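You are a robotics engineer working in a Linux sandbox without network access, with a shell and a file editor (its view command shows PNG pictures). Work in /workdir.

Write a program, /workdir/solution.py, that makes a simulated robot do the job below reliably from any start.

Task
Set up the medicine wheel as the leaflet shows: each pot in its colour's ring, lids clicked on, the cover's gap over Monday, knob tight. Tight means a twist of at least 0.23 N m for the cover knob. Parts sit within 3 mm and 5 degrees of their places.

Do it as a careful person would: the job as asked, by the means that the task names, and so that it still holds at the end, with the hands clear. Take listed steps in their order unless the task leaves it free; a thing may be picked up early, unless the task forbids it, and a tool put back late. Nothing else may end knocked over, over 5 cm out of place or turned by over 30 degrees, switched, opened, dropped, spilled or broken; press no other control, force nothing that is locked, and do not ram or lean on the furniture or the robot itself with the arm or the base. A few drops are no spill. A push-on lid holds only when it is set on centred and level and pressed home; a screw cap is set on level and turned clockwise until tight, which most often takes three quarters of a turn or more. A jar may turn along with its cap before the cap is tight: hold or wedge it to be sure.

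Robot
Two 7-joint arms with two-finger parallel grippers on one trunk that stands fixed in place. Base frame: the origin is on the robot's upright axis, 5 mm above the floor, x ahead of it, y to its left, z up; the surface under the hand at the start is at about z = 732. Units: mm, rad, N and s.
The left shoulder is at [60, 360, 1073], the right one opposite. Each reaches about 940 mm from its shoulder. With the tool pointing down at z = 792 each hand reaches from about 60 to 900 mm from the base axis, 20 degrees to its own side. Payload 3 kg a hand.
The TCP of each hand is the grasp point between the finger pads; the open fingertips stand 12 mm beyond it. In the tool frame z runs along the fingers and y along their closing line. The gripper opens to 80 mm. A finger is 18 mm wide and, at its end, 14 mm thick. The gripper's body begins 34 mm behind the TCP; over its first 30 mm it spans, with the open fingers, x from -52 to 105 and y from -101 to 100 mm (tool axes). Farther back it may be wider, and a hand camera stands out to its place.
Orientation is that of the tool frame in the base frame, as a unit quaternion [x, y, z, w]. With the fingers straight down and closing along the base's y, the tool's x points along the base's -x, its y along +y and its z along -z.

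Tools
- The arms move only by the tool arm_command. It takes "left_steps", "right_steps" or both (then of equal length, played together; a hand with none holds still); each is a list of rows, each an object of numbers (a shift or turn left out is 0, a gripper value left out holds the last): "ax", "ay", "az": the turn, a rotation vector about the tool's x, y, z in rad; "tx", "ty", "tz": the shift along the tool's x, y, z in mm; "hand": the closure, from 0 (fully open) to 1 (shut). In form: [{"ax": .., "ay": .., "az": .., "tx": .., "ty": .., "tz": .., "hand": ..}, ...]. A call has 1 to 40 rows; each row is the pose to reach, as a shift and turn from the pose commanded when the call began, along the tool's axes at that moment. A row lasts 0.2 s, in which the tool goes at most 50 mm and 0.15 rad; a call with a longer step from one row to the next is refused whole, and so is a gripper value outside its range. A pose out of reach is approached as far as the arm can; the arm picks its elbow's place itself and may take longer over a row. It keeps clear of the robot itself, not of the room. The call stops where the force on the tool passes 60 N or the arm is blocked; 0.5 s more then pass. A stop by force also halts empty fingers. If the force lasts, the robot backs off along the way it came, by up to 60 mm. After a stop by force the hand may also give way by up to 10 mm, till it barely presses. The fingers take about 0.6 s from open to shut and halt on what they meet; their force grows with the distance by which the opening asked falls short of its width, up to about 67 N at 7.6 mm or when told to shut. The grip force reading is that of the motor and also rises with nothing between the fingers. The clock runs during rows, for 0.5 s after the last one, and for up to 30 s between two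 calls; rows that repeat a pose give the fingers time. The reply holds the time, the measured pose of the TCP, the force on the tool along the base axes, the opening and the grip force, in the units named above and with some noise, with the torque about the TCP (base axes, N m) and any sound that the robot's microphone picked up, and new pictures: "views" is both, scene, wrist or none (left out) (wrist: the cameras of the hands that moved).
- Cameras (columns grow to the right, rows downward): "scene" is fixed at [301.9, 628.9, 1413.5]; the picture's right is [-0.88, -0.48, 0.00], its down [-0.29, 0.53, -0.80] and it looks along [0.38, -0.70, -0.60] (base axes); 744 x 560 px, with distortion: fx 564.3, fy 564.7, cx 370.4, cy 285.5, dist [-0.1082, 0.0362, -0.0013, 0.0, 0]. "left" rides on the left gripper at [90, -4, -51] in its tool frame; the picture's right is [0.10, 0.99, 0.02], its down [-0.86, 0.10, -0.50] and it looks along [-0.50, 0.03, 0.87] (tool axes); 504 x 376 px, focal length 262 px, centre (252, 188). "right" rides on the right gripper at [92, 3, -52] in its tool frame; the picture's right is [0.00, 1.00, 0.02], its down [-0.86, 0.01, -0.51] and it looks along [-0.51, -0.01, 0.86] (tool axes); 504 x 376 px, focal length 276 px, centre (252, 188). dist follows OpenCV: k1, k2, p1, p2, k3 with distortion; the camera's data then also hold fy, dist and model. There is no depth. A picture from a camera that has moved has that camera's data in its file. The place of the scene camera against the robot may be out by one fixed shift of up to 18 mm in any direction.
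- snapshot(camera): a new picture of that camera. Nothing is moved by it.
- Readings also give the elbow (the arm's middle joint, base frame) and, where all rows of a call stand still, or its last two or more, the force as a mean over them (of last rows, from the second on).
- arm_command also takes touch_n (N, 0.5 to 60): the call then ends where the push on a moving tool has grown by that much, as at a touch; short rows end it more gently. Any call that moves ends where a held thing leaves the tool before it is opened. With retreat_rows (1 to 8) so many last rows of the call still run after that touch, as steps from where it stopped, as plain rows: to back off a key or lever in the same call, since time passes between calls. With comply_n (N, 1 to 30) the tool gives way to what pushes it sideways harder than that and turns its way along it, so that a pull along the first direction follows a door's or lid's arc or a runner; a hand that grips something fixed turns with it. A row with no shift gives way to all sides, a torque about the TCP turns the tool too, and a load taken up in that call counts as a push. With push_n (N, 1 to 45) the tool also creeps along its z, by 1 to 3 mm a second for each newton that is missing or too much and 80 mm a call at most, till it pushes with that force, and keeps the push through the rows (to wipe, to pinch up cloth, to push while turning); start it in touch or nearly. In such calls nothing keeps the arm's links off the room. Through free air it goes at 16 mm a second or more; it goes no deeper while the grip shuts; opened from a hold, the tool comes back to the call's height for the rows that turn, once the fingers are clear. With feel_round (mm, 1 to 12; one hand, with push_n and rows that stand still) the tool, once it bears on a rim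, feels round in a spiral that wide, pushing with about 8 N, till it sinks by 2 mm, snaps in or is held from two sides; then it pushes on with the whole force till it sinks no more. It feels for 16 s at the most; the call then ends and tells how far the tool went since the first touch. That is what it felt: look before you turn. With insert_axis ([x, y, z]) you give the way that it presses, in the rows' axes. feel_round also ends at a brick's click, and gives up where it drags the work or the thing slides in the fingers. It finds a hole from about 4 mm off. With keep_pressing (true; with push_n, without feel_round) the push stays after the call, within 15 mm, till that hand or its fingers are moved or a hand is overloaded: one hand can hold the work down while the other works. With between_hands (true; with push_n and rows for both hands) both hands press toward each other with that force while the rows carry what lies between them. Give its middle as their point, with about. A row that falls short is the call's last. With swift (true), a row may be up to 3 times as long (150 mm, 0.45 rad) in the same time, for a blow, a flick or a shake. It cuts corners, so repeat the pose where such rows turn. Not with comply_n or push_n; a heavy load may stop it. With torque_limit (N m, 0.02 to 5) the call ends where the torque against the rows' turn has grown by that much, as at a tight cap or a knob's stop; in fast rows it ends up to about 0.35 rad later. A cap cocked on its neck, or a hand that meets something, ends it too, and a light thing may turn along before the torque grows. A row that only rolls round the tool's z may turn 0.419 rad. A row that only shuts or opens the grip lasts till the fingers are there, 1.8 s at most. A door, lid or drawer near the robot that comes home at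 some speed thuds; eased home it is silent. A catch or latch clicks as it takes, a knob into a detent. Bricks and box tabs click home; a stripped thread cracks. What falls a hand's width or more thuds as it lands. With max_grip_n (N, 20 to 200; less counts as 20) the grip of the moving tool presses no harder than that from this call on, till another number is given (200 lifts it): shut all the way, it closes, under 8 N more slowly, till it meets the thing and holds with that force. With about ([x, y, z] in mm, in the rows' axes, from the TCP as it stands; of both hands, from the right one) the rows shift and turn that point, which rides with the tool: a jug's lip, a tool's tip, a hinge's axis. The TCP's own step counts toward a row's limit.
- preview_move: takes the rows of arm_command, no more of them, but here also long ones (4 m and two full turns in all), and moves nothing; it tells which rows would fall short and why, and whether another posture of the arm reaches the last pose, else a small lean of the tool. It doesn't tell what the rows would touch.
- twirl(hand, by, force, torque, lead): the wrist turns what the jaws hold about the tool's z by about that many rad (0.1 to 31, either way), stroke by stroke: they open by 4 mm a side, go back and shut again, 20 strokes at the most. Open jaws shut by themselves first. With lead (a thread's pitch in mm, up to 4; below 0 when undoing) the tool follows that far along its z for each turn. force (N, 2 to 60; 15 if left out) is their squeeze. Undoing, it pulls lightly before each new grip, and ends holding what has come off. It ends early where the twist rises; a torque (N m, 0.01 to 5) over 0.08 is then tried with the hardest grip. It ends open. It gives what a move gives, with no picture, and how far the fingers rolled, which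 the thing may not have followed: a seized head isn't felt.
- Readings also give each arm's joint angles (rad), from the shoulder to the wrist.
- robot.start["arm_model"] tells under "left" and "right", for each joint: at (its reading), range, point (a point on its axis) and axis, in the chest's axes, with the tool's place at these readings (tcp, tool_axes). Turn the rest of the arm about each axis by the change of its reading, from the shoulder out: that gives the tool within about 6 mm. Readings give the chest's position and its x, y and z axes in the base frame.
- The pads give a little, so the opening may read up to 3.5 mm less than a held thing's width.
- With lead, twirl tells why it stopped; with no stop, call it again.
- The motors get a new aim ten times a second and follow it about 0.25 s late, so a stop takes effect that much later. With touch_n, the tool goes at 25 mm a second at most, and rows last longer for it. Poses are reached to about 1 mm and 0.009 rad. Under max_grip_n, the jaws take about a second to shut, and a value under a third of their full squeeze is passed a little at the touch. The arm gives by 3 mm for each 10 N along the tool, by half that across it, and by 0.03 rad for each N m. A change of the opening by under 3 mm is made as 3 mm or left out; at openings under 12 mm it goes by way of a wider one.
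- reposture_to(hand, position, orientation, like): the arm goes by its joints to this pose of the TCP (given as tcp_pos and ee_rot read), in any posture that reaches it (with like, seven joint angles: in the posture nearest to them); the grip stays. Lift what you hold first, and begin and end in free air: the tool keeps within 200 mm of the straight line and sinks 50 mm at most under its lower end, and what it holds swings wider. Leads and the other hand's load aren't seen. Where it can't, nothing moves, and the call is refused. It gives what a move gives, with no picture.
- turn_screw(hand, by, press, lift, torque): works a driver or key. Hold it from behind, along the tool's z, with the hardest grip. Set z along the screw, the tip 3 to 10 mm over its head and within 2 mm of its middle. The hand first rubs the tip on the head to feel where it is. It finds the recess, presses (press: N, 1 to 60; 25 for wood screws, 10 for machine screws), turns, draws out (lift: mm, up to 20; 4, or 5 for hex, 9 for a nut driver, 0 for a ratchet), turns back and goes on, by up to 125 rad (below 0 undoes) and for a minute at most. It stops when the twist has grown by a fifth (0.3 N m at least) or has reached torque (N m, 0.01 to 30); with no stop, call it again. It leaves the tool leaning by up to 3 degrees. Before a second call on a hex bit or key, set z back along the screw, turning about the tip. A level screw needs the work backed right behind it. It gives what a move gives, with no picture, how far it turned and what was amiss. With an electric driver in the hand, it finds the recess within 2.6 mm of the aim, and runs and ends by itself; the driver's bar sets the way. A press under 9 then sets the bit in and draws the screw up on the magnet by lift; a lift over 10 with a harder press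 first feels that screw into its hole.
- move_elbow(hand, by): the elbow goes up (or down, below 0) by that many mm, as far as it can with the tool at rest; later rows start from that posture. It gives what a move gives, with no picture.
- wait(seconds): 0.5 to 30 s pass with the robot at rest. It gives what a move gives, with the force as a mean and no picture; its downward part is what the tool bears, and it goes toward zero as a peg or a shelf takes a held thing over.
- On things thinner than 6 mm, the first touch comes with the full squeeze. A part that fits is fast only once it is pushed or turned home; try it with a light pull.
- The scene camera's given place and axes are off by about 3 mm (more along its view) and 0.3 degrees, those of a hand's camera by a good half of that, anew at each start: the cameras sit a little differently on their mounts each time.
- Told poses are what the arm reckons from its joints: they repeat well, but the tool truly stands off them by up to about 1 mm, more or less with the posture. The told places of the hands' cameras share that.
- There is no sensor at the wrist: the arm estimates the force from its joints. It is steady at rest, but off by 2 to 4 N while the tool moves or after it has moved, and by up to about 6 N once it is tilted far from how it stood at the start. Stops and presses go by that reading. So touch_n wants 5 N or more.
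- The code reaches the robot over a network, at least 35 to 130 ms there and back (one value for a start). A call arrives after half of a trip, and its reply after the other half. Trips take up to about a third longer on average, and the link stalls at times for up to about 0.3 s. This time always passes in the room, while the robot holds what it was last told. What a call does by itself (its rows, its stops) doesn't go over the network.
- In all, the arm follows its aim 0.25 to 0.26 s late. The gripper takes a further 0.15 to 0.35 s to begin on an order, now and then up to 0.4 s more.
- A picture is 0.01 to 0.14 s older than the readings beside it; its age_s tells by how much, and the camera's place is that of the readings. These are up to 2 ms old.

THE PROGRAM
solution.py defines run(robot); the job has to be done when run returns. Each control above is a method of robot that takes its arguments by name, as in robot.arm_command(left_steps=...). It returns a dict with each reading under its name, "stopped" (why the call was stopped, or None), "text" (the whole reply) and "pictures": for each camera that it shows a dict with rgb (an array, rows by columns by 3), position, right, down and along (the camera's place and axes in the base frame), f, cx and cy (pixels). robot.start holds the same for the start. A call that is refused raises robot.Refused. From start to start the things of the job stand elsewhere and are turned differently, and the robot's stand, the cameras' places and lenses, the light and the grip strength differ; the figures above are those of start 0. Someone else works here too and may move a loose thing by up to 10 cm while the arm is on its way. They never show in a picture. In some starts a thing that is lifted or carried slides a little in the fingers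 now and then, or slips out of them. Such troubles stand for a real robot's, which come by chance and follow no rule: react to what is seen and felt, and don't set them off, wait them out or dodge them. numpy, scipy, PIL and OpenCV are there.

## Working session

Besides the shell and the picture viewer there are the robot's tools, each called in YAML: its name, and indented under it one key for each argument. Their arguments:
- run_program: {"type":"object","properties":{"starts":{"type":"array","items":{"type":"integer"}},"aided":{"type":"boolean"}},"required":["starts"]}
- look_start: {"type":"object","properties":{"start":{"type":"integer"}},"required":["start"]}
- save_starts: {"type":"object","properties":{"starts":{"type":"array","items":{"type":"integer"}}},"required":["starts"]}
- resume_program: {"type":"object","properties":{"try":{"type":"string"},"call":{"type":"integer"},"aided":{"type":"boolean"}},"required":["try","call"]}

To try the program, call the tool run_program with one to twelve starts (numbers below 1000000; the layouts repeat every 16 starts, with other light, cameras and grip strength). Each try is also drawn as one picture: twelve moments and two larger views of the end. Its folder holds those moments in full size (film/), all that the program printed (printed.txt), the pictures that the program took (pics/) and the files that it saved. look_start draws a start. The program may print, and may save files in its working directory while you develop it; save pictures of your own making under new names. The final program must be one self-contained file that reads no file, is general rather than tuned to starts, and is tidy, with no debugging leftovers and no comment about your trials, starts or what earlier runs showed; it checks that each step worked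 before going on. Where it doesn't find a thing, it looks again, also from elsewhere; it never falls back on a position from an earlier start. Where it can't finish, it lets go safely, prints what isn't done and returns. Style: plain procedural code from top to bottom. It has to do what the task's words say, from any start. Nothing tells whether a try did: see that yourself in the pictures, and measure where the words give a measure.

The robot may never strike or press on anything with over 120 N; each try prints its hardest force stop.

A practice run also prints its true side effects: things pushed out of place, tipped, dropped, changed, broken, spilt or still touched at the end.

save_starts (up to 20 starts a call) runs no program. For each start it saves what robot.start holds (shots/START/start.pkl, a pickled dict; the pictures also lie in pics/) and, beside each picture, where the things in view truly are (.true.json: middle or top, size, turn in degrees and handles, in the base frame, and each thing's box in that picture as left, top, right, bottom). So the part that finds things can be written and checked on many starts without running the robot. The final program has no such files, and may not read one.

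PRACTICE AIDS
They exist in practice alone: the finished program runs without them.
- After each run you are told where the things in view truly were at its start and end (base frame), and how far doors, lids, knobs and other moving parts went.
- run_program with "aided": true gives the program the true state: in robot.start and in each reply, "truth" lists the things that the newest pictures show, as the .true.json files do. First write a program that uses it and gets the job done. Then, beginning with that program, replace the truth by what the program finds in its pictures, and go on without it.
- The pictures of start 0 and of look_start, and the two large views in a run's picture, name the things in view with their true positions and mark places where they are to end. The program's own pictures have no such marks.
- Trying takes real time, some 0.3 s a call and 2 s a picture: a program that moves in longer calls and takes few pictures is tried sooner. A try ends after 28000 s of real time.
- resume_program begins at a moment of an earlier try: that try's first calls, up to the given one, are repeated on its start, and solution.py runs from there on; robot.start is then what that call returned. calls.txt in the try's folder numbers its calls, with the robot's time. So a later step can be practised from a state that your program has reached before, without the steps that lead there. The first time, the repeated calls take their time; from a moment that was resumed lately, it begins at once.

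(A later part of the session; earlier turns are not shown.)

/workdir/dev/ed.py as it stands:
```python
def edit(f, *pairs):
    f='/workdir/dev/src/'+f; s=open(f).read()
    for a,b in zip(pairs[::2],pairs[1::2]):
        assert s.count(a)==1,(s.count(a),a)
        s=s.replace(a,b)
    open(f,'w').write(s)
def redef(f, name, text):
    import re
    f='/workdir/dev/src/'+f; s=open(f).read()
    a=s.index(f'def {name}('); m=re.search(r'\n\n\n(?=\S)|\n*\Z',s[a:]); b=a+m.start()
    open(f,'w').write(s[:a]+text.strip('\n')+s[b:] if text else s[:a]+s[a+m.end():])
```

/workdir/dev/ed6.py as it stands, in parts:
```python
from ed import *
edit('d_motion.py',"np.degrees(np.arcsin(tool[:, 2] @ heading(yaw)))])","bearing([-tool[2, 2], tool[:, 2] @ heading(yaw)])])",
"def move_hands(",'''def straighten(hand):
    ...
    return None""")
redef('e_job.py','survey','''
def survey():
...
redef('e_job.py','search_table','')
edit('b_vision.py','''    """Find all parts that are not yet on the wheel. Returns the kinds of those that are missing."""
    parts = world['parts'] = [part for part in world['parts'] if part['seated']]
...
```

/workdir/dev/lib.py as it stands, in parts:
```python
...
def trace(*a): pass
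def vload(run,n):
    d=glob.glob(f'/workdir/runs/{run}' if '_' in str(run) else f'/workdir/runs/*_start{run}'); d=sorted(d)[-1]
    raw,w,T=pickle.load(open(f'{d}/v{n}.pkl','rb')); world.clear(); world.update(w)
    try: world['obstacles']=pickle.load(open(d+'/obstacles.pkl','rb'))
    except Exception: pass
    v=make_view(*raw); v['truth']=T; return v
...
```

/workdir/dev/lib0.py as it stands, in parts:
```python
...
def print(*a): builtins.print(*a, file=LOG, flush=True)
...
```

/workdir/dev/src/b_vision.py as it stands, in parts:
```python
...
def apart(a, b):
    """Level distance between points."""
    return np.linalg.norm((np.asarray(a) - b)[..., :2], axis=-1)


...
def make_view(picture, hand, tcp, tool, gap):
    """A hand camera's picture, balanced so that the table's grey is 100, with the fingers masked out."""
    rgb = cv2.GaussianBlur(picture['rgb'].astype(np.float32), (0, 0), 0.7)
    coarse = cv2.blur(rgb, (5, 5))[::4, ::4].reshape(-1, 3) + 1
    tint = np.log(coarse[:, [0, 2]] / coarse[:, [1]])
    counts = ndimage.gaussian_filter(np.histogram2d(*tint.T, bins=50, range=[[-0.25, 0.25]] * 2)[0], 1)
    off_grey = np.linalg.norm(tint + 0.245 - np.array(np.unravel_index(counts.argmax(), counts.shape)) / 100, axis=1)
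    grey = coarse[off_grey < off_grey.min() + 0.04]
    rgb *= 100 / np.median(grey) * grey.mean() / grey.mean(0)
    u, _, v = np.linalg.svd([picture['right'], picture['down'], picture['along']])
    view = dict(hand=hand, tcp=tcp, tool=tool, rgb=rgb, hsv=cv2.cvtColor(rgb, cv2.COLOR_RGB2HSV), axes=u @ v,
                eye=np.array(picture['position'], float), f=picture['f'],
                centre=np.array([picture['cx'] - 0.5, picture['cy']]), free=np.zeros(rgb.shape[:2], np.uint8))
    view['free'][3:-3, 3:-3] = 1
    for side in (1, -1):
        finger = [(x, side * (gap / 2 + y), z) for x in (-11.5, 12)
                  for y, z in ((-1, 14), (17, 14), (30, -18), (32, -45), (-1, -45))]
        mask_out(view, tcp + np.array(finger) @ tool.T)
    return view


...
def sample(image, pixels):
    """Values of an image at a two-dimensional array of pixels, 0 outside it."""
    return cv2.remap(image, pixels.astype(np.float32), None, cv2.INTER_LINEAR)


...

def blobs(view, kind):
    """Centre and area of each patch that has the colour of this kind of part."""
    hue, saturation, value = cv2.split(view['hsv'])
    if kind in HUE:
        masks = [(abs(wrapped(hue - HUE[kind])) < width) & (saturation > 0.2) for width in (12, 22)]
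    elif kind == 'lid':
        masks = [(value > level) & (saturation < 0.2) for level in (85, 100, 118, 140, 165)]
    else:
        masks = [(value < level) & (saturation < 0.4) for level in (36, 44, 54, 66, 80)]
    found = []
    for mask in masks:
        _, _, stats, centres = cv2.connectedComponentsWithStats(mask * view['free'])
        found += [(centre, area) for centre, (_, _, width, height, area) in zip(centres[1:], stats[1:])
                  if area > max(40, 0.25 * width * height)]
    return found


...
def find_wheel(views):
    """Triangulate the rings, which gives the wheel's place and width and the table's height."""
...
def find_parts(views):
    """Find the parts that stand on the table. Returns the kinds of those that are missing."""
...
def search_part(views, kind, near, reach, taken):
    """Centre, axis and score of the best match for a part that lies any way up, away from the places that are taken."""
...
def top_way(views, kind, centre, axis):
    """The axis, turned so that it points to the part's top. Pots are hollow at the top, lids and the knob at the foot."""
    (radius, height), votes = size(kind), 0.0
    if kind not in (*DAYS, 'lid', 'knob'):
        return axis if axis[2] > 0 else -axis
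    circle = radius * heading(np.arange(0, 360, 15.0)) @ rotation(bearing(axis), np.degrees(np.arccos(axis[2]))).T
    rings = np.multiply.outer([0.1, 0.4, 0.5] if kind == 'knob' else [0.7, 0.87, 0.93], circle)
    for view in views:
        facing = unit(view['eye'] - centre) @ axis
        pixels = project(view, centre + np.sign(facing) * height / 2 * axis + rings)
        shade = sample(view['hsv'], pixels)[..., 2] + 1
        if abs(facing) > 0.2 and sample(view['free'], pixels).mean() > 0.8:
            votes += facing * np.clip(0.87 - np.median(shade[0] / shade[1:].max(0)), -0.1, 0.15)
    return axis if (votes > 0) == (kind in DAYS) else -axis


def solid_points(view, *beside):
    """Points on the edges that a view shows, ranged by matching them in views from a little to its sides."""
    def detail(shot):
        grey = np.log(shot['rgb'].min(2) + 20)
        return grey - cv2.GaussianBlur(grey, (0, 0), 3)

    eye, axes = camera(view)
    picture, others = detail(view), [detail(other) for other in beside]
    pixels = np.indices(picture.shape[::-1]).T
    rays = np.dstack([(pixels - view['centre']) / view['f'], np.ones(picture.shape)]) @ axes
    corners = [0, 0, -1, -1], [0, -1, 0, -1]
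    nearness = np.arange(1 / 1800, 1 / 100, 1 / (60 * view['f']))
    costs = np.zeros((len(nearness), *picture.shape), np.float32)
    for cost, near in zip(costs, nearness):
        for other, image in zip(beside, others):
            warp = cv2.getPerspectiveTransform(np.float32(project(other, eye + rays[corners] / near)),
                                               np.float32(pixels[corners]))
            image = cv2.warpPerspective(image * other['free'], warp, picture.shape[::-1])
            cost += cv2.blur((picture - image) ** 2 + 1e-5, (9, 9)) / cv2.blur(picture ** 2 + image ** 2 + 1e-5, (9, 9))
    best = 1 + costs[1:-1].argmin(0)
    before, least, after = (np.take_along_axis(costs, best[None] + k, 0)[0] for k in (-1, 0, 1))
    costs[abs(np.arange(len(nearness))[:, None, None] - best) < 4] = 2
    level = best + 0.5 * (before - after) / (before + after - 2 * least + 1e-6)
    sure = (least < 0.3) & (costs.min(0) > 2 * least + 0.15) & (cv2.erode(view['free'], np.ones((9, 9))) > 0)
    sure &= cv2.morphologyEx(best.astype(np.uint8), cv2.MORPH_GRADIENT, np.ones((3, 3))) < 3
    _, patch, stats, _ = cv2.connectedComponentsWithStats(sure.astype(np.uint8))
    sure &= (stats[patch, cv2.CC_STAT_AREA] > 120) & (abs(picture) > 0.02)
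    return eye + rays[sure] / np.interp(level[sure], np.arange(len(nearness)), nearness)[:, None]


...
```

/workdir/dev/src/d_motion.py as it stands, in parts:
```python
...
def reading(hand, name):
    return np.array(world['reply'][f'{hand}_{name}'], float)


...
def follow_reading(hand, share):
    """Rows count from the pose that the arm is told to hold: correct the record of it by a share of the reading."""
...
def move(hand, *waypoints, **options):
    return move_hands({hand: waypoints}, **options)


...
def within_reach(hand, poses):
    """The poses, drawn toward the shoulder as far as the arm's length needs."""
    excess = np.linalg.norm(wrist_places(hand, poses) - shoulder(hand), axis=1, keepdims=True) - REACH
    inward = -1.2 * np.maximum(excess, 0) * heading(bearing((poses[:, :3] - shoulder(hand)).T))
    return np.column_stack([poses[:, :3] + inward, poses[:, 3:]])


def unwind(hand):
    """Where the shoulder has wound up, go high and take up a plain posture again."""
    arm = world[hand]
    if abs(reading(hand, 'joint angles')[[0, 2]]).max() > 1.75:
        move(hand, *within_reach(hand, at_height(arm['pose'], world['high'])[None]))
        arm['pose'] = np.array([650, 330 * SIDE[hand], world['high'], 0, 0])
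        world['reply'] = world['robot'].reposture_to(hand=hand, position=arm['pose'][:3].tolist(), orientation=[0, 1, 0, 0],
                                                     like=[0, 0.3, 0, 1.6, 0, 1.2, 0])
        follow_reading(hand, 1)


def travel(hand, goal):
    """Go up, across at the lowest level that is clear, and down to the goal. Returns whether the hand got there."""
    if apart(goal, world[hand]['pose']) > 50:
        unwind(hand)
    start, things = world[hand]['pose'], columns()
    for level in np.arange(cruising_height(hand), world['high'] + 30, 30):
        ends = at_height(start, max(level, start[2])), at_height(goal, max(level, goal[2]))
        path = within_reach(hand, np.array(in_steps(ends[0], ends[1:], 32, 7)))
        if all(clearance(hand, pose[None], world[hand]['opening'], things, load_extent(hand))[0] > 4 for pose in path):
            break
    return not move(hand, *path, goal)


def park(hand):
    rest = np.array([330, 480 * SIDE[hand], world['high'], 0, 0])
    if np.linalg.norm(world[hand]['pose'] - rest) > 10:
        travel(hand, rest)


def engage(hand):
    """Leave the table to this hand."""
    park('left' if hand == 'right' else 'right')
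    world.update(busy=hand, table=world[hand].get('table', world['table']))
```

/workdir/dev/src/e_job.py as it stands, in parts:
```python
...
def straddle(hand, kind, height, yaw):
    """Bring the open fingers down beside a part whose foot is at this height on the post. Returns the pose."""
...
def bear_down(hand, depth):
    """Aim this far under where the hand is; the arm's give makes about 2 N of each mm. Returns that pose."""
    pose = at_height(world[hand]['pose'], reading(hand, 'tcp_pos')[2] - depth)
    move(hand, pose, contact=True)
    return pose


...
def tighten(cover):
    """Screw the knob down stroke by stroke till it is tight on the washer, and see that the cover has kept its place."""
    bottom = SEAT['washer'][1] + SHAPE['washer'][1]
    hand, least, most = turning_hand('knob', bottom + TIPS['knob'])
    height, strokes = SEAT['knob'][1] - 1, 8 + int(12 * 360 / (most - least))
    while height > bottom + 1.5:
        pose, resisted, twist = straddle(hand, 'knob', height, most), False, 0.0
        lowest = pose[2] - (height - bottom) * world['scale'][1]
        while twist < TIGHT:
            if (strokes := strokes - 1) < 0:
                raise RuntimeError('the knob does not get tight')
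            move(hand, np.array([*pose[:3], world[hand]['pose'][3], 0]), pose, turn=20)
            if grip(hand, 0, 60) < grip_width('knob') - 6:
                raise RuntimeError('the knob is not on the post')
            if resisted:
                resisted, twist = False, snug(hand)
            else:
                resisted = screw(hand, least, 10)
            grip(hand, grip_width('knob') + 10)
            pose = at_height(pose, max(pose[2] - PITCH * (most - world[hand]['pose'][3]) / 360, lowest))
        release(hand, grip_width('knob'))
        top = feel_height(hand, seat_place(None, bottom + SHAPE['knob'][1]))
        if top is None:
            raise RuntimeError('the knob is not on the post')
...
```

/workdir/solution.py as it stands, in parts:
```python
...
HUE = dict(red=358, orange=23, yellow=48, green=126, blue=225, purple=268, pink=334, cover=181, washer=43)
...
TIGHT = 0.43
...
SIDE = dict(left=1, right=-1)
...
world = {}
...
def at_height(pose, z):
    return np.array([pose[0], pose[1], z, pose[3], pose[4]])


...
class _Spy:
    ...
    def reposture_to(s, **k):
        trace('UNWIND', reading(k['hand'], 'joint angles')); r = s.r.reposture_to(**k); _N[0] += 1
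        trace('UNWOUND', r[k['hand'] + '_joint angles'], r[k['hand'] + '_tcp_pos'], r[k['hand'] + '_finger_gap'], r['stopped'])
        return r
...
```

```bash
cd /workdir
cat > dev/q1.py <<'E'
import sys,re
run,hand,a,b=sys.argv[1],sys.argv[2],int(sys.argv[3]),int(sys.argv[4])
for l in open(f'/workdir/runs/{run}/replies.txt'):
    w=l.split()
    if a<=int(w[0])<=b and w[2]==hand and int(w[3])>=7 and 'touch_n' not in l:
        print(w[0],w[3],re.search(r'\} (\[.*?\])',l)[1],re.search(r' q (\[.*?\])',l)[1])
E
python3 dev/q1.py 017_start97 right 300 430; echo; python3 dev/q1.py 017_start98 left 400 472; echo; python3 dev/q1.py 017_start99 left 440 486; echo;  python3 dev/q1.py 017_start97 left 60 80; grep -B12 'SET DOWN' runs/017_start96/log.txt | cut -c1-170; cat dev/a11.py | head -30
```

```text
348 17 [623.0, -364.7, 826.3] [0.716, 0.557, -0.675, 2.203, 0.833, 0.483, -0.881]
358 15 [615.1, 25.6, 827.3] [1.201, 0.803, -0.641, 1.777, 0.67, 0.649, -0.061]
372 23 [330.2, -480.2, 1163.2] [0.607, -1.164, -0.635, 2.519, -0.581, 1.679, 0.248]
420 22 [792.9, -227.1, 826.6] [2.763, -1.161, -2.26, 1.244, -0.897, 1.136, 0.072]
429 8 [782.6, -229.8, 1163.1] [2.862, -1.086, -1.623, 0.695, -1.208, 1.904, -0.026]

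462 20 [726.8, 257.8, 933.3] [2.48, -0.841, -2.105, 1.646, -0.791, 1.124, -0.733]
472 9 [717.9, 259.7, 1284.8] [2.834, -0.735, -2.009, 0.689, -0.719, 1.972, -0.953]

486 13 [767.7, 332.6, 884.4] [0.04, 0.702, -0.003, 1.527, 0.003, 0.918, -0.105]

75 18 [540.0, 215.6, 727.9] [-2.119, -0.747, 2.541, 2.234, 1.026, 0.464, -0.276]
78 11 [539.7, 216.5, 1162.0] [-0.946, -0.454, 1.054, 2.035, 0.401, 1.358, 0.108]
80 15 [636.3, 92.7, 832.3] [0.262, 0.599, 0.178, 1.883, -0.162, 0.67, 1.391]
[518s c374 v133] hold lid [ 2.04  0.   15.1   8.  ]  -0.13 -0.83
[523s c377 v134] wheel [715.87 -69.38 731.87] 106.23 0.81
[523s c377 v134] slide lid 0.25 0.87 0.87
[525s c379 v135] wheel [716.02 -69.35 731.93] 106.03 0.7
[528s c381 v135] insert lid 0.04 [ 0.7 -1.   2.6]
[531s c384 v136] wheel [715.88 -69.56 731.84] 106.06 0.88
[531s c384 v136] sits lid [-0.76 -0.3   0.  ] 1.0 -83.95
[538s c388 v136] press blue 0.24 [ 1.27  0.49 -1.36] 14.58 [ 0.3 -1.6  3.6] [-6.9 -3.5 26.3] True 0.0
[540s c390 v136] PLAN lid None left [817.08 144.16 746.55 -56.     0.  ] [495.   -15.   746.15 -56.     0.  ] 2.57 [495.  -15.  732.1]
[551s c393 v137] part lid [819.  144.7 732.5] -0.01 1.0
[553s c395 v138] part lid [819.02 144.95 732.5 ] -0.01 0.94
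[559s c400 v139] hold lid [-0.27 -0.   14.    0.  ]  0.0 -1.03
[560s c401 v139] SET DOWN lid [495.  -15.  745.6 -56.    0. ] 0.26 [-0.27 -0.   14.    0.  ]
import re,glob,sys,numpy as np
np.set_printoptions(precision=2,suppress=True,linewidth=200)
def Q(d):
    out=[]
    for l in open(d+'/replies.txt'):
        m=re.match(r'(\d+) \S+ (\w+) \d+ \{.*?\} (\[.*?\]) F.* q (\[.*?\])',l)
        if m: out.append((int(m[1]),m[2],np.array(eval(m[3])),np.array(eval(m[4]))))
    return out
if __name__=='__main__':
  for d in sorted(sum((glob.glob(f'/workdir/runs/{a}_*') for a in sys.argv[1:]),[])):
    q=Q(d); s=d[-11:]
    for h in ('left','right'):
        a=np.array([x[3] for x in q if x[1]==h]); s+=f' {h} q1 {a[:,0].min():.1f} {a[:,0].max():.1f} q3 {a[:,2].min():.1f} {a[:,2].max():.1f} q5 {abs(a[:,4]).max():.1f} q6 {a[:,5].min():.1f} q7 {abs(a[:,6]).max():.1f}'
    print(s)
```

```bash
cd /workdir/dev; cat > e_tmp.py <<'E'
from ed import *
redef('d_motion.py','unwind','''
def unwind(hand):
    """Go high and take up a plain posture, with the elbow up and ahead of the shoulder, if there is a way to it."""
    arm, plain = world[hand], np.array([680, 330 * SIDE[hand], world['high'], 0, 0])
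    for start in within_reach(hand, np.array([at_height(arm['pose'], world['high']), plain, plain - [200, 0, 0, 0, 0]])):
        move(hand, start)
        try:
            world['reply'] = world['robot'].reposture_to(hand=hand, position=plain[:3].tolist(), orientation=[0, 1, 0, 0],
                                                         like=[0, 0.3, 0, 1.6, 0, 1.2, 0])
        except world['robot'].Refused:
            continue
        arm['pose'] = plain
        follow_reading(hand, 1)
        return
''')
edit('d_motion.py',"""    if apart(goal, world[hand]['pose']) > 50:
        unwind(hand)
""","""    if apart(goal, world[hand]['pose']) > 50 and abs(reading(hand, 'joint angles')[[0, 2]]).max() > 1.75:
        unwind(hand)
""","""    park('left' if hand == 'right' else 'right')
""","""    park('left' if hand == 'right' else 'right')
    if hand != world['busy']:
        unwind(hand)
""")
redef('e_job.py','snug','''
def snug(hand, sweep):
    """Hold the wheel down by the gripped knob and turn that on in small steps. Returns whether it got tight."""
    pose, twists, tight = bear_down(hand, 12), np.zeros(2), False
    for turn in np.arange(3, min(sweep, 60) + 1, 3):
        move(hand, pose - [0, 0, 0, turn, 0], contact=True)
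        twists = np.append(twists, reading(hand, 'ft_torque')[2])
        if tight := twists[-3:].mean() > 1.75 * TIGHT or (twists[-10:] > TIGHT).sum() >= 8:
            break
    trace('SNUG', twists[2:], reading(hand, 'wrist_force'), reading(hand, 'tcp_pos') - pose[:3], tight)
    bear_down(hand, 0)
    return tight
''')
edit('e_job.py',"pose, resisted, twist = straddle(hand, 'knob', height, most), False, 0.0","pose, resisted, tight = straddle(hand, 'knob', height, most), False, False",
"while twist < TIGHT:","while not tight:",
"resisted, twist = False, snug(hand)","resisted, tight = False, snug(hand, most - least)")
edit('b_vision.py',
"""rgb=rgb, hsv=cv2.cvtColor(rgb, cv2.COLOR_RGB2HSV), axes=u @ v,
                eye=np.array(picture['position'], float), f=picture['f'],
                centre""","""rgb=rgb, axes=u @ v, eye=np.array(picture['position'], float),
                f=picture['f'], centre""",
'''def blobs(view, kind):
    """Centre and area of each patch that has the colour of this kind of part."""
    hue, saturation, value = cv2.split(view['hsv'])''','''def hsv(rgb):
    """Hue, saturation and value of a picture."""
    return cv2.split(cv2.cvtColor(rgb, cv2.COLOR_RGB2HSV))


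def blobs(view, kind):
    """Centre and area of each patch that has the colour of this kind of part."""
    hue, saturation, value = hsv(view['rgb'])''',
"""    hue, saturation, value = cv2.split(view['hsv'])
    if kind in HUE:
        fitting""","""    hue, saturation, value = hsv(view['rgb'])
    if kind in HUE:
        fitting""",
"shade = sample(view['hsv'], pixels)[..., 2] + 1","shade = sample(view['rgb'], pixels).max(2) + 1",
"costs[abs(np.arange(len(nearness))[:, None, None] - best) < 4] = 2","np.put_along_axis(costs, np.clip(np.add.outer(np.arange(-3, 4), best), 0, len(costs) - 1), 2, 0)",
"best = 1 + costs[1:-1].argmin(0)","best = 1 + np.array([row[1:-1].argmin(0) for row in costs.swapaxes(0, 1)])")
E
python3 e_tmp.py && ./build.sh && grep -c "\['hsv'\]" ../solution.py; cat > g4.py <<'E'
from lib import *
import resource
V=[vload('017_start96',n) for n in range(1,49)]
world.update(parts=[]); t=time.process_time()
here=[v for k in range(0,48,6) for v in V[k+2:k+4]]
P=[solid_points(V[k+2+j],V[k+j],V[k+4+j]) for k in range(0,48,6) for j in (0,1)]
print(find_wheel(here),find_parts(here),len(np.vstack(P)),time.process_time()-t,resource.getrusage(0).ru_maxrss//1024)
print(search_part(here[:4],'red',np.array([549,131,732.]),230,[np.zeros(3)]),resource.getrusage(0).ru_maxrss//1024)
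E
OMP_NUM_THREADS=1 python3 g4.py
```

```text
1570 /workdir/solution.py
0
True [] 435958 21.270929419 400
(array([692.75,  -8.2 , 754.5 ]), array([-0.01, -0.79,  0.61]), np.float32(0.7421084)) 400
```

run_program:
  starts: [97,98,104,105,107,108,109,110,111]
  aided: true

```text
start 97: the program ran to its end; ended at 820 s after 554 calls; force stops 0; side effects: none; picture: runs/018_start97/film.png
truly, at the start (base frame, mm): medicine wheel base middle [625.0, 78.0, 749.0], turned 93.0 degrees; red pot middle [506.0, -40.0, 719.0], turned 89.0 degrees; orange pot middle [613.0, 358.0, 719.0], turned 150.0 degrees; yellow pot middle [435.0, 263.0, 719.0], turned -15.0 degrees; green pot middle [455.0, 309.0, 719.0], turned 56.0 degrees; blue pot middle [377.0, 229.0, 719.0], turned -11.0 degrees; purple pot middle [584.0, 267.0, 719.0], turned 130.0 degrees; pink pot middle [406.0, 122.0, 719.0], turned 24.0 degrees; centre sleeve middle [722.0, 263.0, 722.0], turned 5.0 degrees; slotted cover middle [789.0, -228.0, 710.0], turned 74.0 degrees; thick washer middle [397.0, -12.0, 705.0], turned -107.0 degrees; pot lid middle [474.0, 158.0, 707.0], turned -66.0 degrees; pot lid middle [703.0, 431.0, 707.0], turned 157.0 degrees; pot lid middle [625.0, -366.0, 707.0], turned -96.0 degrees; pot lid middle [420.0, -330.0, 707.0], turned 108.0 degrees; pot lid middle [508.0, -104.0, 707.0], turned 175.0 degrees
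truly, at the end (base frame, mm): medicine wheel base middle [626.0, 79.0, 749.0], turned 80.0 degrees; red pot middle [680.0, 70.0, 733.0], turned 100.0 degrees; orange pot middle [653.0, 31.0, 733.0], turned 117.0 degrees; yellow pot middle [606.0, 28.0, 733.0], turned -45.0 degrees; green pot middle [573.0, 63.0, 733.0], turned -9.0 degrees; purple pot middle [623.0, 133.0, 733.0], turned 117.0 degrees; pink pot middle [667.0, 115.0, 733.0], turned 10.0 degrees; centre sleeve middle [626.0, 78.0, 736.0], turned -7.0 degrees; slotted cover middle [623.0, 79.0, 767.0], turned 79.0 degrees; pot lid middle [680.0, 70.0, 749.0], turned -71.0 degrees; pot lid middle [582.0, 110.0, 749.0], turned 40.0 degrees; pot lid middle [606.0, 28.0, 749.0], turned -110.0 degrees; pot lid middle [667.0, 115.0, 749.0], turned 95.0 degrees; pot lid middle [573.0, 63.0, 749.0], turned 161.0 degrees; pot lid middle [653.0, 31.0, 749.0], turned 142.0 degrees; pot lid middle [623.0, 133.0, 750.0], turned -178.0 degrees

start 98: the program ran to its end; ended at 905 s after 587 calls; force stops 0; side effects: none; picture: runs/018_start98/film.png
truly, at the start (base frame, mm): medicine wheel base middle [708.0, -113.0, 857.0], turned -110.0 degrees; red pot middle [856.0, 89.0, 828.0], turned -66.0 degrees; orange pot middle [766.0, 210.0, 828.0], turned -126.0 degrees; yellow pot middle [837.0, 205.0, 828.0], turned -90.0 degrees; green pot middle [484.0, 169.0, 828.0], turned -84.0 degrees; blue pot middle [510.0, 229.0, 828.0], turned -145.0 degrees; purple pot middle [752.0, 114.0, 828.0], turned 71.0 degrees; pink pot middle [654.0, 118.0, 828.0], turned -12.0 degrees; centre sleeve middle [458.0, 106.0, 831.0], turned 42.0 degrees; slotted cover middle [834.0, -382.0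, 819.0], turned -3.0 degrees; thick washer middle [659.0, -386.0, 814.0], turned 78.0 degrees; pot lid middle [515.0, -24.0, 816.0], turned 73.0 degrees; pot lid middle [394.0, -253.0, 816.0], turned 82.0 degrees; pot lid middle [551.0, -508.0, 816.0], turned -156.0 degrees; pot lid middle [533.0, -347.0, 816.0], turned -23.0 degrees; pot lid middle [546.0, -265.0, 816.0], turned -175.0 degrees
truly, at the end (base frame, mm): medicine wheel base middle [705.0, -114.0, 857.0], turned -109.0 degrees; red pot middle [647.0, -93.0, 842.0], turned -133.0 degrees; orange pot middle [685.0, -55.0, 842.0], turned -126.0 degrees; yellow pot middle [738.0, -61.0, 842.0], turned -100.0 degrees; green pot middle [767.0, -107.0, 842.0], turned -132.0 degrees; blue pot middle [748.0, -157.0, 842.0], turned -144.0 degrees; purple pot middle [698.0, -174.0, 842.0], turned 56.0 degrees; pink pot middle [653.0, -146.0, 842.0], turned -11.0 degrees; slotted cover middle [709.0, -115.0, 876.0], turned -110.0 degrees; thick washer middle [705.0, -113.0, 888.0], turned 78.0 degrees; pot lid middle [647.0, -93.0, 858.0], turned 85.0 degrees; pot lid middle [653.0, -146.0, 858.0], turned 81.0 degrees; pot lid middle [738.0, -61.0, 858.0], turned -24.0 degrees; pot lid middle [748.0, -157.0, 858.0], turned -170.0 degrees; pot lid middle [685.0, -55.0, 858.0], turned -111.0 degrees; pot lid middle [698.0, -174.0, 858.0], turned -34.0 degrees

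start 104: the program ran to its end; ended at 915 s after 599 calls; force stops 0; side effects: none; picture: runs/018_start104/film.png
truly, at the start (base frame, mm): medicine wheel base middle [602.0, 35.0, 853.0], turned 35.0 degrees; red pot middle [809.0, 234.0, 823.0], turned -60.0 degrees; orange pot middle [544.0, 400.0, 823.0], turned 95.0 degrees; yellow pot middle [411.0, 440.0, 823.0], turned 66.0 degrees; green pot middle [901.0, 453.0, 823.0], turned 1.0 degrees; blue pot middle [698.0, 259.0, 823.0], turned -38.0 degrees; purple pot middle [621.0, 311.0, 823.0], turned -108.0 degrees; pink pot middle [613.0, 393.0, 823.0], turned 153.0 degrees; centre sleeve middle [494.0, 278.0, 826.0], turned -154.0 degrees; slotted cover middle [900.0, -221.0, 814.0], turned 174.0 degrees; thick washer middle [766.0, -224.0, 808.0], turned 12.0 degrees; pot lid middle [760.0, -122.0, 810.0], turned 113.0 degrees; pot lid middle [671.0, -427.0, 810.0], turned -121.0 degrees; pot lid middle [501.0, -264.0, 810.0], turned -49.0 degrees; pot lid middle [471.0, -350.0, 810.0], turned 135.0 degrees; pot lid middle [803.0, 63.0, 810.0], turned 12.0 degrees
truly, at the end (base frame, mm): medicine wheel base middle [601.0, 35.0, 853.0], turned 35.0 degrees; red pot middle [635.0, -15.0, 837.0], turned -63.0 degrees; orange pot middle [584.0, -24.0, 837.0], turned 95.0 degrees; yellow pot middle [545.0, 11.0, 837.0], turned 67.0 degrees; blue pot middle [591.0, 94.0, 837.0], turned -38.0 degrees; purple pot middle [641.0, 79.0, 837.0], turned -102.0 degrees; pink pot middle [661.0, 31.0, 837.0], turned 155.0 degrees; centre sleeve middle [601.0, 35.0, 841.0], turned -155.0 degrees; slotted cover middle [599.0, 38.0, 872.0], turned 34.0 degrees; thick washer middle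 [601.0, 35.0, 886.0], turned 11.0 degrees; pot lid middle [545.0, 11.0, 854.0], turned 115.0 degrees; pot lid middle [591.0, 94.0, 854.0], turned -121.0 degrees; pot lid middle [661.0, 31.0, 854.0], turned -52.0 degrees; pot lid middle [641.0, 79.0, 854.0], turned 136.0 degrees; pot lid middle [584.0, -24.0, 854.0], turned 54.0 degrees; pot lid middle [549.0, 63.0, 854.0], turned 35.0 degrees

start 105: the program ran to its end; ended at 1408 s after 803 calls; force stops 0; side effects: none; picture: runs/018_start105/film.png
truly, at the start (base frame, mm): medicine wheel base middle [571.0, 0.0, 731.0], turned -1.0 degrees; red pot middle [503.0, 232.0, 707.0], turned -125.0 degrees; orange pot middle [590.0, 390.0, 707.0], turned 117.0 degrees; yellow pot middle [459.0, 270.0, 707.0], turned 162.0 degrees; green pot middle [694.0, 164.0, 707.0], turned 117.0 degrees; blue pot middle [582.0, 149.0, 707.0], turned 158.0 degrees; purple pot middle [727.0, -42.0, 707.0], turned 154.0 degrees; pink pot middle [634.0, 432.0, 707.0], turned 45.0 degrees; centre sleeve middle [578.0, 265.0, 710.0], turned -6.0 degrees; slotted cover middle [794.0, -230.0, 699.0], turned -48.0 degrees; thick washer middle [698.0, 7.0, 695.0], turned 38.0 degrees; pot lid middle [736.0, 375.0, 697.0], turned -6.0 degrees; pot lid middle [407.0, -85.0, 697.0], turned 129.0 degrees; pot lid middle [609.0, -195.0, 697.0], turned -94.0 degrees; pot lid middle [556.0, -139.0, 697.0], turned -21.0 degrees; pot lid middle [536.0, -381.0, 697.0], turned 5.0 degrees
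truly, at the end (base frame, mm): medicine wheel base middle [571.0, -1.0, 731.0], turned -5.0 degrees; red pot middle [566.0, -59.0, 718.0], turned -128.0 degrees; pink pot middle [614.0, -41.0, 718.0], turned 42.0 degrees; slotted cover middle [571.0, 3.0, 747.0], turned -5.0 degrees; pot lid middle [566.0, -59.0, 732.0], turned -96.0 degrees; cover knob middle [571.0, -1.0, 769.0], turned 165.0 degrees; talc middle [435.0, 457.0, 804.0], turned -15.0 degrees; laundry detergent middle [557.0, 617.0, 826.0], turned -168.0 degrees

start 107: the program ran to its end; ended at 876 s after 597 calls; force stops 0; side effects: none; picture: runs/018_start107/film.png
truly, at the start (base frame, mm): medicine wheel base middle [687.0, 72.0, 764.0], turned -15.0 degrees; red pot middle [760.0, 511.0, 735.0], turned -61.0 degrees; orange pot middle [479.0, 211.0, 735.0], turned 15.0 degrees; yellow pot middle [563.0, 333.0, 735.0], turned 150.0 degrees; green pot middle [848.0, 451.0, 735.0], turned 75.0 degrees; blue pot middle [685.0, 505.0, 735.0], turned -92.0 degrees; purple pot middle [419.0, 432.0, 735.0], turned -96.0 degrees; pink pot middle [861.0, 234.0, 735.0], turned 176.0 degrees; centre sleeve middle [808.0, 324.0, 739.0], turned -94.0 degrees; slotted cover middle [896.0, -198.0, 727.0], turned 82.0 degrees; thick washer middle [528.0, -78.0, 722.0], turned -94.0 degrees; pot lid middle [484.0, -376.0, 724.0], turned -28.0 degrees; pot lid middle [748.0, -419.0, 724.0], turned 147.0 degrees; pot lid middle [511.0, -161.0, 724.0], turned -153.0 degrees; pot lid middle [738.0, -289.0, 724.0], turned 41.0 degrees; pot lid middle [714.0, -207.0, 724.0], turned 109.0 degrees
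truly, at the end (base frame, mm): medicine wheel base middle [688.0, 72.0, 764.0], turned -16.0 degrees; red pot middle [669.0, 5.0, 749.0], turned -63.0 degrees; orange pot middle [624.0, 45.0, 749.0], turned 14.0 degrees; yellow pot middle [628.0, 105.0, 749.0], turned 149.0 degrees; green pot middle [676.0, 140.0, 749.0], turned 49.0 degrees; blue pot middle [734.0, 123.0, 749.0], turned -93.0 degrees; purple pot middle [757.0, 68.0, 749.0], turned -99.0 degrees; pink pot middle [729.0, 15.0, 749.0], turned -117.0 degrees; centre sleeve middle [688.0, 71.0, 752.0], turned -97.0 degrees; slotted cover middle [690.0, 76.0, 781.0], turned -17.0 degrees; pot lid middle [734.0, 123.0, 764.0], turned -18.0 degrees; pot lid middle [676.0, 140.0, 764.0], turned 145.0 degrees; pot lid middle [757.0, 68.0, 764.0], turned -155.0 degrees; pot lid middle [669.0, 5.0, 764.0], turned 39.0 degrees; pot lid middle [624.0, 45.0, 764.0], turned 112.0 degrees; pot lid middle [729.0, 15.0, 764.0], turned 26.0 degrees

start 108: the program ran to its end; ended at 1030 s after 663 calls; force stops 0; side effects: none; picture: runs/018_start108/film.png
truly, at the start (base frame, mm): medicine wheel base middle [622.0, 113.0, 727.0], turned -92.0 degrees; red pot middle [636.0, 418.0, 697.0], turned 112.0 degrees; orange pot middle [456.0, 96.0, 697.0], turned 4.0 degrees; yellow pot middle [725.0, 396.0, 697.0], turned -40.0 degrees; green pot middle [518.0, 225.0, 697.0], turned 112.0 degrees; blue pot middle [764.0, 149.0, 697.0], turned 30.0 degrees; purple pot middle [383.0, 285.0, 697.0], turned -90.0 degrees; pink pot middle [788.0, 509.0, 697.0], turned -55.0 degrees; centre sleeve middle [545.0, 337.0, 701.0], turned 46.0 degrees; slotted cover middle [812.0, -176.0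, 688.0], turned 88.0 degrees; thick washer middle [824.0, -60.0, 683.0], turned -127.0 degrees; pot lid middle [679.0, 273.0, 685.0], turned 97.0 degrees; pot lid middle [705.0, -368.0, 685.0], turned 83.0 degrees; pot lid middle [689.0, -176.0, 685.0], turned 134.0 degrees; pot lid middle [638.0, -58.0, 685.0], turned 8.0 degrees; pot lid middle [527.0, -132.0, 685.0], turned -26.0 degrees
truly, at the end (base frame, mm): medicine wheel base middle [627.0, 116.0, 727.0], turned -92.0 degrees; red pot middle [562.0, 118.0, 711.0], turned 118.0 degrees; orange pot middle [588.0, 168.0, 711.0], turned -18.0 degrees; yellow pot middle [644.0, 178.0, 711.0], turned -78.0 degrees; green pot middle [686.0, 142.0, 711.0], turned 121.0 degrees; blue pot middle [684.0, 86.0, 711.0], turned -112.0 degrees; purple pot middle [638.0, 52.0, 711.0], turned -90.0 degrees; pink pot middle [585.0, 67.0, 711.0], turned -21.0 degrees; centre sleeve middle [626.0, 116.0, 715.0], turned 49.0 degrees; slotted cover middle [631.0, 116.0, 745.0], turned -91.0 degrees; thick washer middle [626.0, 116.0, 758.0], turned -135.0 degrees; pot lid middle [585.0, 66.0, 728.0], turned 91.0 degrees; pot lid middle [684.0, 86.0, 727.0], turned 85.0 degrees; pot lid middle [686.0, 142.0, 727.0], turned -71.0 degrees; pot lid middle [638.0, 52.0, 727.0], turned 21.0 degrees; pot lid middle [588.0, 168.0, 727.0], turned -28.0 degrees

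start 109: the program ran to its end; ended at 906 s after 592 calls; force stops 0; side effects: none; picture: runs/018_start109/film.png
truly, at the start (base frame, mm): medicine wheel base middle [596.0, 22.0, 769.0], turned -92.0 degrees; red pot middle [741.0, 48.0, 741.0], turned 124.0 degrees; orange pot middle [523.0, 227.0, 741.0], turned -78.0 degrees; yellow pot middle [706.0, 149.0, 741.0], turned -132.0 degrees; green pot middle [437.0, 234.0, 741.0], turned -13.0 degrees; blue pot middle [726.0, 344.0, 741.0], turned 109.0 degrees; purple pot middle [417.0, 27.0, 741.0], turned 111.0 degrees; pink pot middle [616.0, 205.0, 741.0], turned 36.0 degrees; centre sleeve middle [684.0, 231.0, 744.0], turned 22.0 degrees; slotted cover middle [740.0, -252.0, 732.0], turned -34.0 degrees; thick washer middle [555.0, -397.0, 728.0], turned -117.0 degrees; pot lid middle [352.0, -180.0, 729.0], turned -138.0 degrees; pot lid middle [454.0, -136.0, 729.0], turned -162.0 degrees; pot lid middle [312.0, -276.0, 729.0], turned 91.0 degrees; pot lid middle [572.0, -299.0, 729.0], turned 88.0 degrees; pot lid middle [466.0, -272.0, 729.0], turned 80.0 degrees
truly, at the end (base frame, mm): medicine wheel base middle [597.0, 22.0, 769.0], turned -92.0 degrees; red pot middle [536.0, 24.0, 754.0], turned 58.0 degrees; orange pot middle [561.0, 72.0, 754.0], turned -60.0 degrees; yellow pot middle [613.0, 81.0, 754.0], turned -134.0 degrees; green pot middle [654.0, 46.0, 754.0], turned -17.0 degrees; blue pot middle [653.0, -7.0, 754.0], turned 108.0 degrees; purple pot middle [609.0, -38.0, 754.0], turned 114.0 degrees; pink pot middle [557.0, -25.0, 754.0], turned 7.0 degrees; centre sleeve middle [598.0, 22.0, 758.0], turned -6.0 degrees; slotted cover middle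 [601.0, 22.0, 787.0], turned -93.0 degrees; thick washer middle [597.0, 22.0, 799.0], turned -116.0 degrees; pot lid middle [536.0, 24.0, 770.0], turned -140.0 degrees; pot lid middle [609.0, -39.0, 770.0], turned -136.0 degrees; pot lid middle [561.0, 72.0, 770.0], turned 89.0 degrees; pot lid middle [613.0, 81.0, 771.0], turned 85.0 degrees; pot lid middle [557.0, -25.0, 770.0], turned 82.0 degrees

start 110: the program ran to its end; ended at 906 s after 596 calls; force stops 0; side effects: none; picture: runs/018_start110/film.png
truly, at the start (base frame, mm): medicine wheel base middle [673.0, 58.0, 657.0], turned 68.0 degrees; red pot middle [540.0, 369.0, 632.0], turned -80.0 degrees; orange pot middle [408.0, 381.0, 632.0], turned 73.0 degrees; yellow pot middle [707.0, 325.0, 632.0], turned -132.0 degrees; green pot middle [666.0, 426.0, 632.0], turned -141.0 degrees; blue pot middle [356.0, 69.0, 632.0], turned -10.0 degrees; purple pot middle [363.0, 263.0, 632.0], turned -63.0 degrees; pink pot middle [460.0, 45.0, 632.0], turned 172.0 degrees; centre sleeve middle [520.0, 228.0, 635.0], turned 81.0 degrees; slotted cover middle [823.0, -225.0, 624.0], turned 99.0 degrees; thick washer middle [438.0, -280.0, 620.0], turned -6.0 degrees; pot lid middle [522.0, 102.0, 622.0], turned -34.0 degrees; pot lid middle [455.0, -18.0, 622.0], turned -163.0 degrees; pot lid middle [586.0, 417.0, 622.0], turned -107.0 degrees; pot lid middle [494.0, -120.0, 622.0], turned -121.0 degrees; pot lid middle [596.0, -108.0, 622.0], turned -113.0 degrees
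truly, at the end (base frame, mm): medicine wheel base middle [673.0, 59.0, 657.0], turned 65.0 degrees; red pot middle [731.0, 31.0, 644.0], turned -87.0 degrees; orange pot middle [688.0, -3.0, 644.0], turned 72.0 degrees; yellow pot middle [634.0, 8.0, 644.0], turned 162.0 degrees; green pot middle [609.0, 58.0, 644.0], turned -130.0 degrees; blue pot middle [633.0, 108.0, 644.0], turned -16.0 degrees; purple pot middle [687.0, 122.0, 644.0], turned -63.0 degrees; pink pot middle [730.0, 87.0, 644.0], turned 166.0 degrees; slotted cover middle [669.0, 61.0, 673.0], turned 64.0 degrees; pot lid middle [634.0, 8.0, 659.0], turned -22.0 degrees; pot lid middle [730.0, 87.0, 658.0], turned -169.0 degrees; pot lid middle [688.0, -3.0, 658.0], turned -43.0 degrees; pot lid middle [731.0, 31.0, 658.0], turned -126.0 degrees; pot lid middle [609.0, 58.0, 658.0], turned -114.0 degrees; cover knob middle [673.0, 59.0, 696.0], turned 177.0 degrees; small pail middle [503.0, -491.0, 707.0], turned -178.0 degrees

start 111: the program ran to its end; ended at 879 s after 606 calls; force stops 0; side effects: none; picture: runs/018_start111/film.png
truly, at the start (base frame, mm): medicine wheel base middle [703.0, -127.0, 839.0], turned 96.0 degrees; red pot middle [689.0, 57.0, 810.0], turned -145.0 degrees; orange pot middle [714.0, 202.0, 810.0], turned -156.0 degrees; yellow pot middle [486.0, -53.0, 810.0], turned -142.0 degrees; green pot middle [455.0, 133.0, 810.0], turned -172.0 degrees; blue pot middle [820.0, 239.0, 810.0], turned 102.0 degrees; purple pot middle [822.0, 113.0, 810.0], turned 84.0 degrees; pink pot middle [627.0, 294.0, 810.0], turned -154.0 degrees; centre sleeve middle [561.0, 43.0, 814.0], turned -108.0 degrees; slotted cover middle [814.0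, -479.0, 801.0], turned -141.0 degrees; thick washer middle [755.0, 33.0, 796.0], turned 76.0 degrees; pot lid middle [444.0, -531.0, 798.0], turned -107.0 degrees; pot lid middle [588.0, -457.0, 798.0], turned 167.0 degrees; pot lid middle [633.0, -393.0, 798.0], turned 145.0 degrees; pot lid middle [603.0, -295.0, 798.0], turned 6.0 degrees; pot lid middle [496.0, -285.0, 798.0], turned 0.0 degrees
truly, at the end (base frame, mm): medicine wheel base middle [704.0, -126.0, 839.0], turned 95.0 degrees; red pot middle [769.0, -119.0, 824.0], turned -148.0 degrees; orange pot middle [749.0, -172.0, 824.0], turned -140.0 degrees; yellow pot middle [696.0, -190.0, 824.0], turned -177.0 degrees; green pot middle [648.0, -159.0, 824.0], turned -178.0 degrees; blue pot middle [643.0, -103.0, 824.0], turned 72.0 degrees; purple pot middle [684.0, -64.0, 824.0], turned 78.0 degrees; pink pot middle [739.0, -71.0, 824.0], turned -156.0 degrees; slotted cover middle [700.0, -126.0, 857.0], turned 97.0 degrees; thick washer middle [704.0, -125.0, 870.0], turned 90.0 degrees; pot lid middle [684.0, -64.0, 840.0], turned -106.0 degrees; pot lid middle [696.0, -190.0, 840.0], turned 164.0 degrees; pot lid middle [643.0, -103.0, 840.0], turned 146.0 degrees; pot lid middle [739.0, -71.0, 840.0], turned 3.0 degrees; pot lid middle [648.0, -159.0, 840.0], turned 7.0 degrees; pot lid middle [769.0, -119.0, 840.0], turned 174.0 degrees
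```

```bash
cd /workdir; cp -r dev/src dev/src_018; grep -E 'SNUG|knob height|LOST|SET DOWN|NOT SITT|EXAMINE|RIGHTING|SOUND' runs/018_*/log.txt | cut -c15-200 | sed 's/.log.txt//'; grep STOP runs/018_*/log.txt | grep -v 'torque grew' | cut -c15-150; for d in runs/018_*; do echo -n "${d#*start}: unwind $(grep -c UNWIND $d/log.txt)/$(grep -c UNWOUND $d/log.txt) felt $(grep -c FELT $d/log.txt) $(grep FELT $d/log.txt | grep -vc ' 1.3 '); "; done; echo; python3 dev/a11.py 018
```

```text
104:[892s c586 v168] SNUG [ 0.32  0.15  0.1  -0.01  0.2   0.53  0.48  0.64  0.8   0.77  0.85] [-3.1 -0.4 17.9] [ 0.89  2.86 10.3 ] True
104:[902s c593 v168] knob height -0.23
105:[501s c365 v129] LOST lid
105:[542s c382 v137] EXAMINE lid [ 489.36 -128.32    6.12] [ 0.03 -0.03 -1.  ] 0.99
105:[548s c385 v139] RIGHTING lid right [ 489.36 -128.32  709.33  124.24   24.  ] 37.16 -153.55
105:[562s c389 v139] SET DOWN lid [ 495.   -135.    736.36  160.    -64.  ] 8.55 [   0.      0.     27.23 -153.55]
105:[605s c408 v147] EXAMINE lid [ 521.37 -142.91    5.69] [-0.   -0.01 -1.  ] 1.0
105:[605s c408 v147] RIGHTING lid right [ 521.37 -142.91  708.91   61.35   24.  ] 37.16 -155.4
105:[623s c412 v147] SET DOWN lid [ 525.   -150.    736.36  -44.    -64.  ] 9.22 [   0.      0.     27.23 -155.4 ]
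105:[672s c431 v155] EXAMINE lid [ 503.14 -123.71    5.29] [ 0.   -0.05 -1.  ] 1.0
105:[672s c431 v155] RIGHTING lid right [ 503.14 -123.71  708.51   89.46   24.  ] 37.16 -153.03
105:[689s c435 v155] SET DOWN lid [ 495.   -135.    736.36  160.    -64.  ] 8.89 [   0.      0.     27.23 -153.03]
105:[733s c454 v163] EXAMINE lid [ 529.23 -140.99    5.8 ] [ 0.03 -0.04 -1.  ] 1.0
105:[733s c454 v163] RIGHTING lid right [ 529.23 -140.99  709.01  109.32   24.  ] 37.16 -153.05
105:[752s c458 v163] SET DOWN lid [ 525.   -150.    736.36  176.    -64.  ] 8.99 [   0.      0.     27.23 -153.05]
105:[796s c477 v171] EXAMINE lid [ 548.03 -151.89    5.53] [-0.03 -0.01 -1.  ] 1.0
105:[796s c477 v171] RIGHTING lid right [ 548.03 -151.89  708.75   23.08   24.  ] 37.16 -154.23
105:[812s c481 v171] SET DOWN lid [ 540.   -150.    736.36  -52.    -64.  ] 9.15 [   0.      0.     27.23 -154.23]
105:[868s c502 v179] EXAMINE lid [ 525.21 -123.36    6.26] [ 0.   -0.01 -1.  ] 1.0
105:[868s c502 v179] RIGHTING lid right [ 525.21 -123.36  709.48   84.5    24.  ] 37.16 -155.65
105:[885s c506 v179] SET DOWN lid [ 525.   -150.    736.36  176.    -64.  ] 9.24 [   0.      0.     27.23 -155.65]
105:[930s c525 v187] EXAMINE lid [ 535.69 -155.79   18.87] [ 1.   -0.05 -0.02] 0.98
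105:[930s c525 v187] RIGHTING lid left [ 535.69 -155.79  721.49 -182.82   16.  ] 37.16 -75.0
105:[956s c532 v187] SET DOWN lid [ 540.   -165.    735.46 -180.    -64.  ] 8.14 [  0.     0.    27.23 -75.  ]
105:[1014s c554 v195] EXAMINE lid [ 544.61 -165.75    5.52] [ 0.02 -0.    1.  ] 0.99
105:[1390s c790 v242] SNUG [-0.04 -0.06 -0.05  0.06  0.44  0.38  0.41  0.49  0.65  0.58  0.69  0.54  0.62  0.59] [-1.4  1.8 18.6] [ 3.  -2.6 10. ] True
105:[1399s c797 v242] knob height 0.7
107:[855s c584 v171] SNUG [0.52 0.51 0.6  0.55 0.4  0.41 0.28 0.25 0.22 0.13 0.08 0.33 0.74 0.83 0.81] [ 1.9 -2.5  9.3] [1.79 0.54 5.5 ] True
107:[864s c591 v171] knob height 0.21
108:[165s c117 v61] LOST orange
108:[206s c135 v69] EXAMINE orange [461.71  98.7   17.71] [-0.    0.01  1.  ] 0.98
108:[242s c159 v74] SET DOWN orange [450.  105.  700.3   4.    0. ] 0.23 [ 0.63 -0.   30.1   0.  ]
108:[1007s c650 v189] SNUG [-0.12  0.49  0.77  0.8   0.74] [-1.3 -3.7 16.6] [ 1.39  1.24 10.7 ] True
108:[1016s c657 v189] knob height -0.08
109:[568s c412 v145] SOUND ['heard: thud', 'stopped in row 4 (left hand): the held thing left the tool; the commanded pose is now the measured one']
109:[569s c412 v145] LOST sleeve
109:[610s c430 v153] EXAMINE sleeve [671.11 197.79  20.3 ] [ 0.01 -0.01  1.  ] 0.98
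109:[883s c579 v181] SNUG [0.52 0.68 0.61 0.91 0.79] [-6.3 -4.8 23.1] [ 0.52  0.55 11.8 ] True
109:[893s c586 v181] knob height -0.1
110:[384s c275 v109] LOST lid
110:[424s c292 v117] EXAMINE lid [621.8  287.25   5.81] [ 0.06 -0.02  1.  ] 0.95
110:[885s c583 v181] SNUG [0.25 0.7  0.86 0.69 0.68 0.5  0.57 0.75 1.04] [-2.2 -5.1 19.5] [ 2.82  1.54 11.4 ] True
110:[894s c590 v181] knob height 0.26
111:[858s c593 v168] SNUG [0.4  0.59 0.54 0.41 0.38 0.4  0.58 0.71 0.78 0.76 0.9 ] [ 0.9 -0.7 16.5] [ 2.67  0.37 10.5 ] True
111:[868s c600 v168] knob height 0.22
97:[798s c541 v168] SNUG [0.25 0.3  0.28 0.36 0.35 0.23 0.28 0.35 0.77 0.62 0.72 0.47 0.48 0.67 0.83 0.78] [ 0.5  2.2 13.2] [2.55 1.62 8.1 ] True
97:[807s c548 v168] knob height -0.1
98:[250s c175 v79] SOUND ['heard: thud', 'stopped in row 8 (right hand): the held thing left the tool; the commanded pose is now the measured one']
98:[252s c175 v79] LOST green
98:[293s c193 v87] EXAMINE green [574.9   57.15  18.2 ] [-0.    0.01  1.  ] 0.92
98:[649s c459 v171] LOST washer
98:[688s c477 v179] EXAMINE washer [ 666.89 -371.54    4.08] [-0.03 -0.04  1.  ] 0.99
98:[883s c574 v192] SNUG [0.37 0.49 0.51 0.81 0.75 0.74] [-4.5 -2.9 21.3] [ 2.41  1.   12.2 ] True
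98:[892s c581 v192] knob height 0.1
105/log.txt:[498s c365 v129] STOP stopped in row 13 (right hand): the held thing left the tool; the commanded pose is now the measured o
108/log.txt:[163s c117 v61] STOP stopped in row 5 (right hand): the held thing left the tool; the commanded pose is now the measured one
109/log.txt:[568s c412 v145] STOP stopped in row 4 (left hand): the held thing left the tool; the commanded pose is now the measured one
110/log.txt:[382s c275 v109] STOP stopped in row 8 (left hand): the held thing left the tool; the commanded pose is now the measured one
98/log.txt:[250s c175 v79] STOP stopped in row 8 (right hand): the held thing left the tool; the commanded pose is now the measured one
98/log.txt:[647s c459 v171] STOP stopped in row 5 (right hand): the held thing left the tool; the commanded pose is now the measured one
104: unwind 6/6 felt 1 0; 105: unwind 11/11 felt 5 0; 107: unwind 6/6 felt 2 0; 108: unwind 6/6 felt 9 3; 109: unwind 6/6 felt 2 0; 110: unwind 4/4 felt 2 0; 111: unwind 5/5 felt 4 0; 97: unwind 6/6 felt 0 0; 98: unwind 5/5 felt 0 0; 
18_start104 left q1 -0.4 1.0 q3 -0.4 0.8 q5 0.5 q6 0.3 q7 2.7 right q1 -0.3 1.0 q3 -0.4 0.8 q5 0.6 q6 0.3 q7 3.2
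18_start105 left q1 -0.3 1.3 q3 -0.6 0.8 q5 1.6 q6 -0.0 q7 2.8 right q1 -1.8 1.0 q3 -0.5 2.3 q5 2.6 q6 -0.5 q7 3.0
18_start107 left q1 -0.3 0.7 q3 -0.4 0.8 q5 0.6 q6 0.0 q7 2.6 right q1 -0.2 0.9 q3 -0.4 0.7 q5 1.3 q6 0.1 q7 3.1
18_start108 left q1 -0.3 0.8 q3 -0.3 0.7 q5 0.9 q6 0.2 q7 2.5 right q1 -0.3 0.9 q3 -0.4 0.9 q5 1.0 q6 0.2 q7 3.0
18_start109 left q1 -0.5 0.9 q3 -0.2 0.9 q5 0.7 q6 0.2 q7 2.8 right q1 -0.2 1.0 q3 -0.5 0.8 q5 0.7 q6 0.2 q7 3.0
18_start110 left q1 -0.4 0.7 q3 -0.3 0.7 q5 0.8 q6 -0.3 q7 2.8 right q1 -0.2 1.0 q3 -0.5 0.6 q5 2.2 q6 -0.2 q7 3.0
18_start111 left q1 -0.2 0.6 q3 -0.3 0.7 q5 0.5 q6 0.3 q7 2.8 right q1 -0.4 0.8 q3 -0.5 0.7 q5 0.5 q6 0.3 q7 3.1
018_start97 left q1 -0.5 0.9 q3 -0.3 1.1 q5 0.8 q6 -0.2 q7 2.5 right q1 -0.1 0.9 q3 -0.6 0.8 q5 0.7 q6 0.1 q7 3.0
018_start98 left q1 -0.3 0.8 q3 -0.2 0.9 q5 0.5 q6 0.5 q7 2.8 right q1 -0.7 0.8 q3 -0.6 0.9 q5 0.7 q6 0.3 q7 3.2
```

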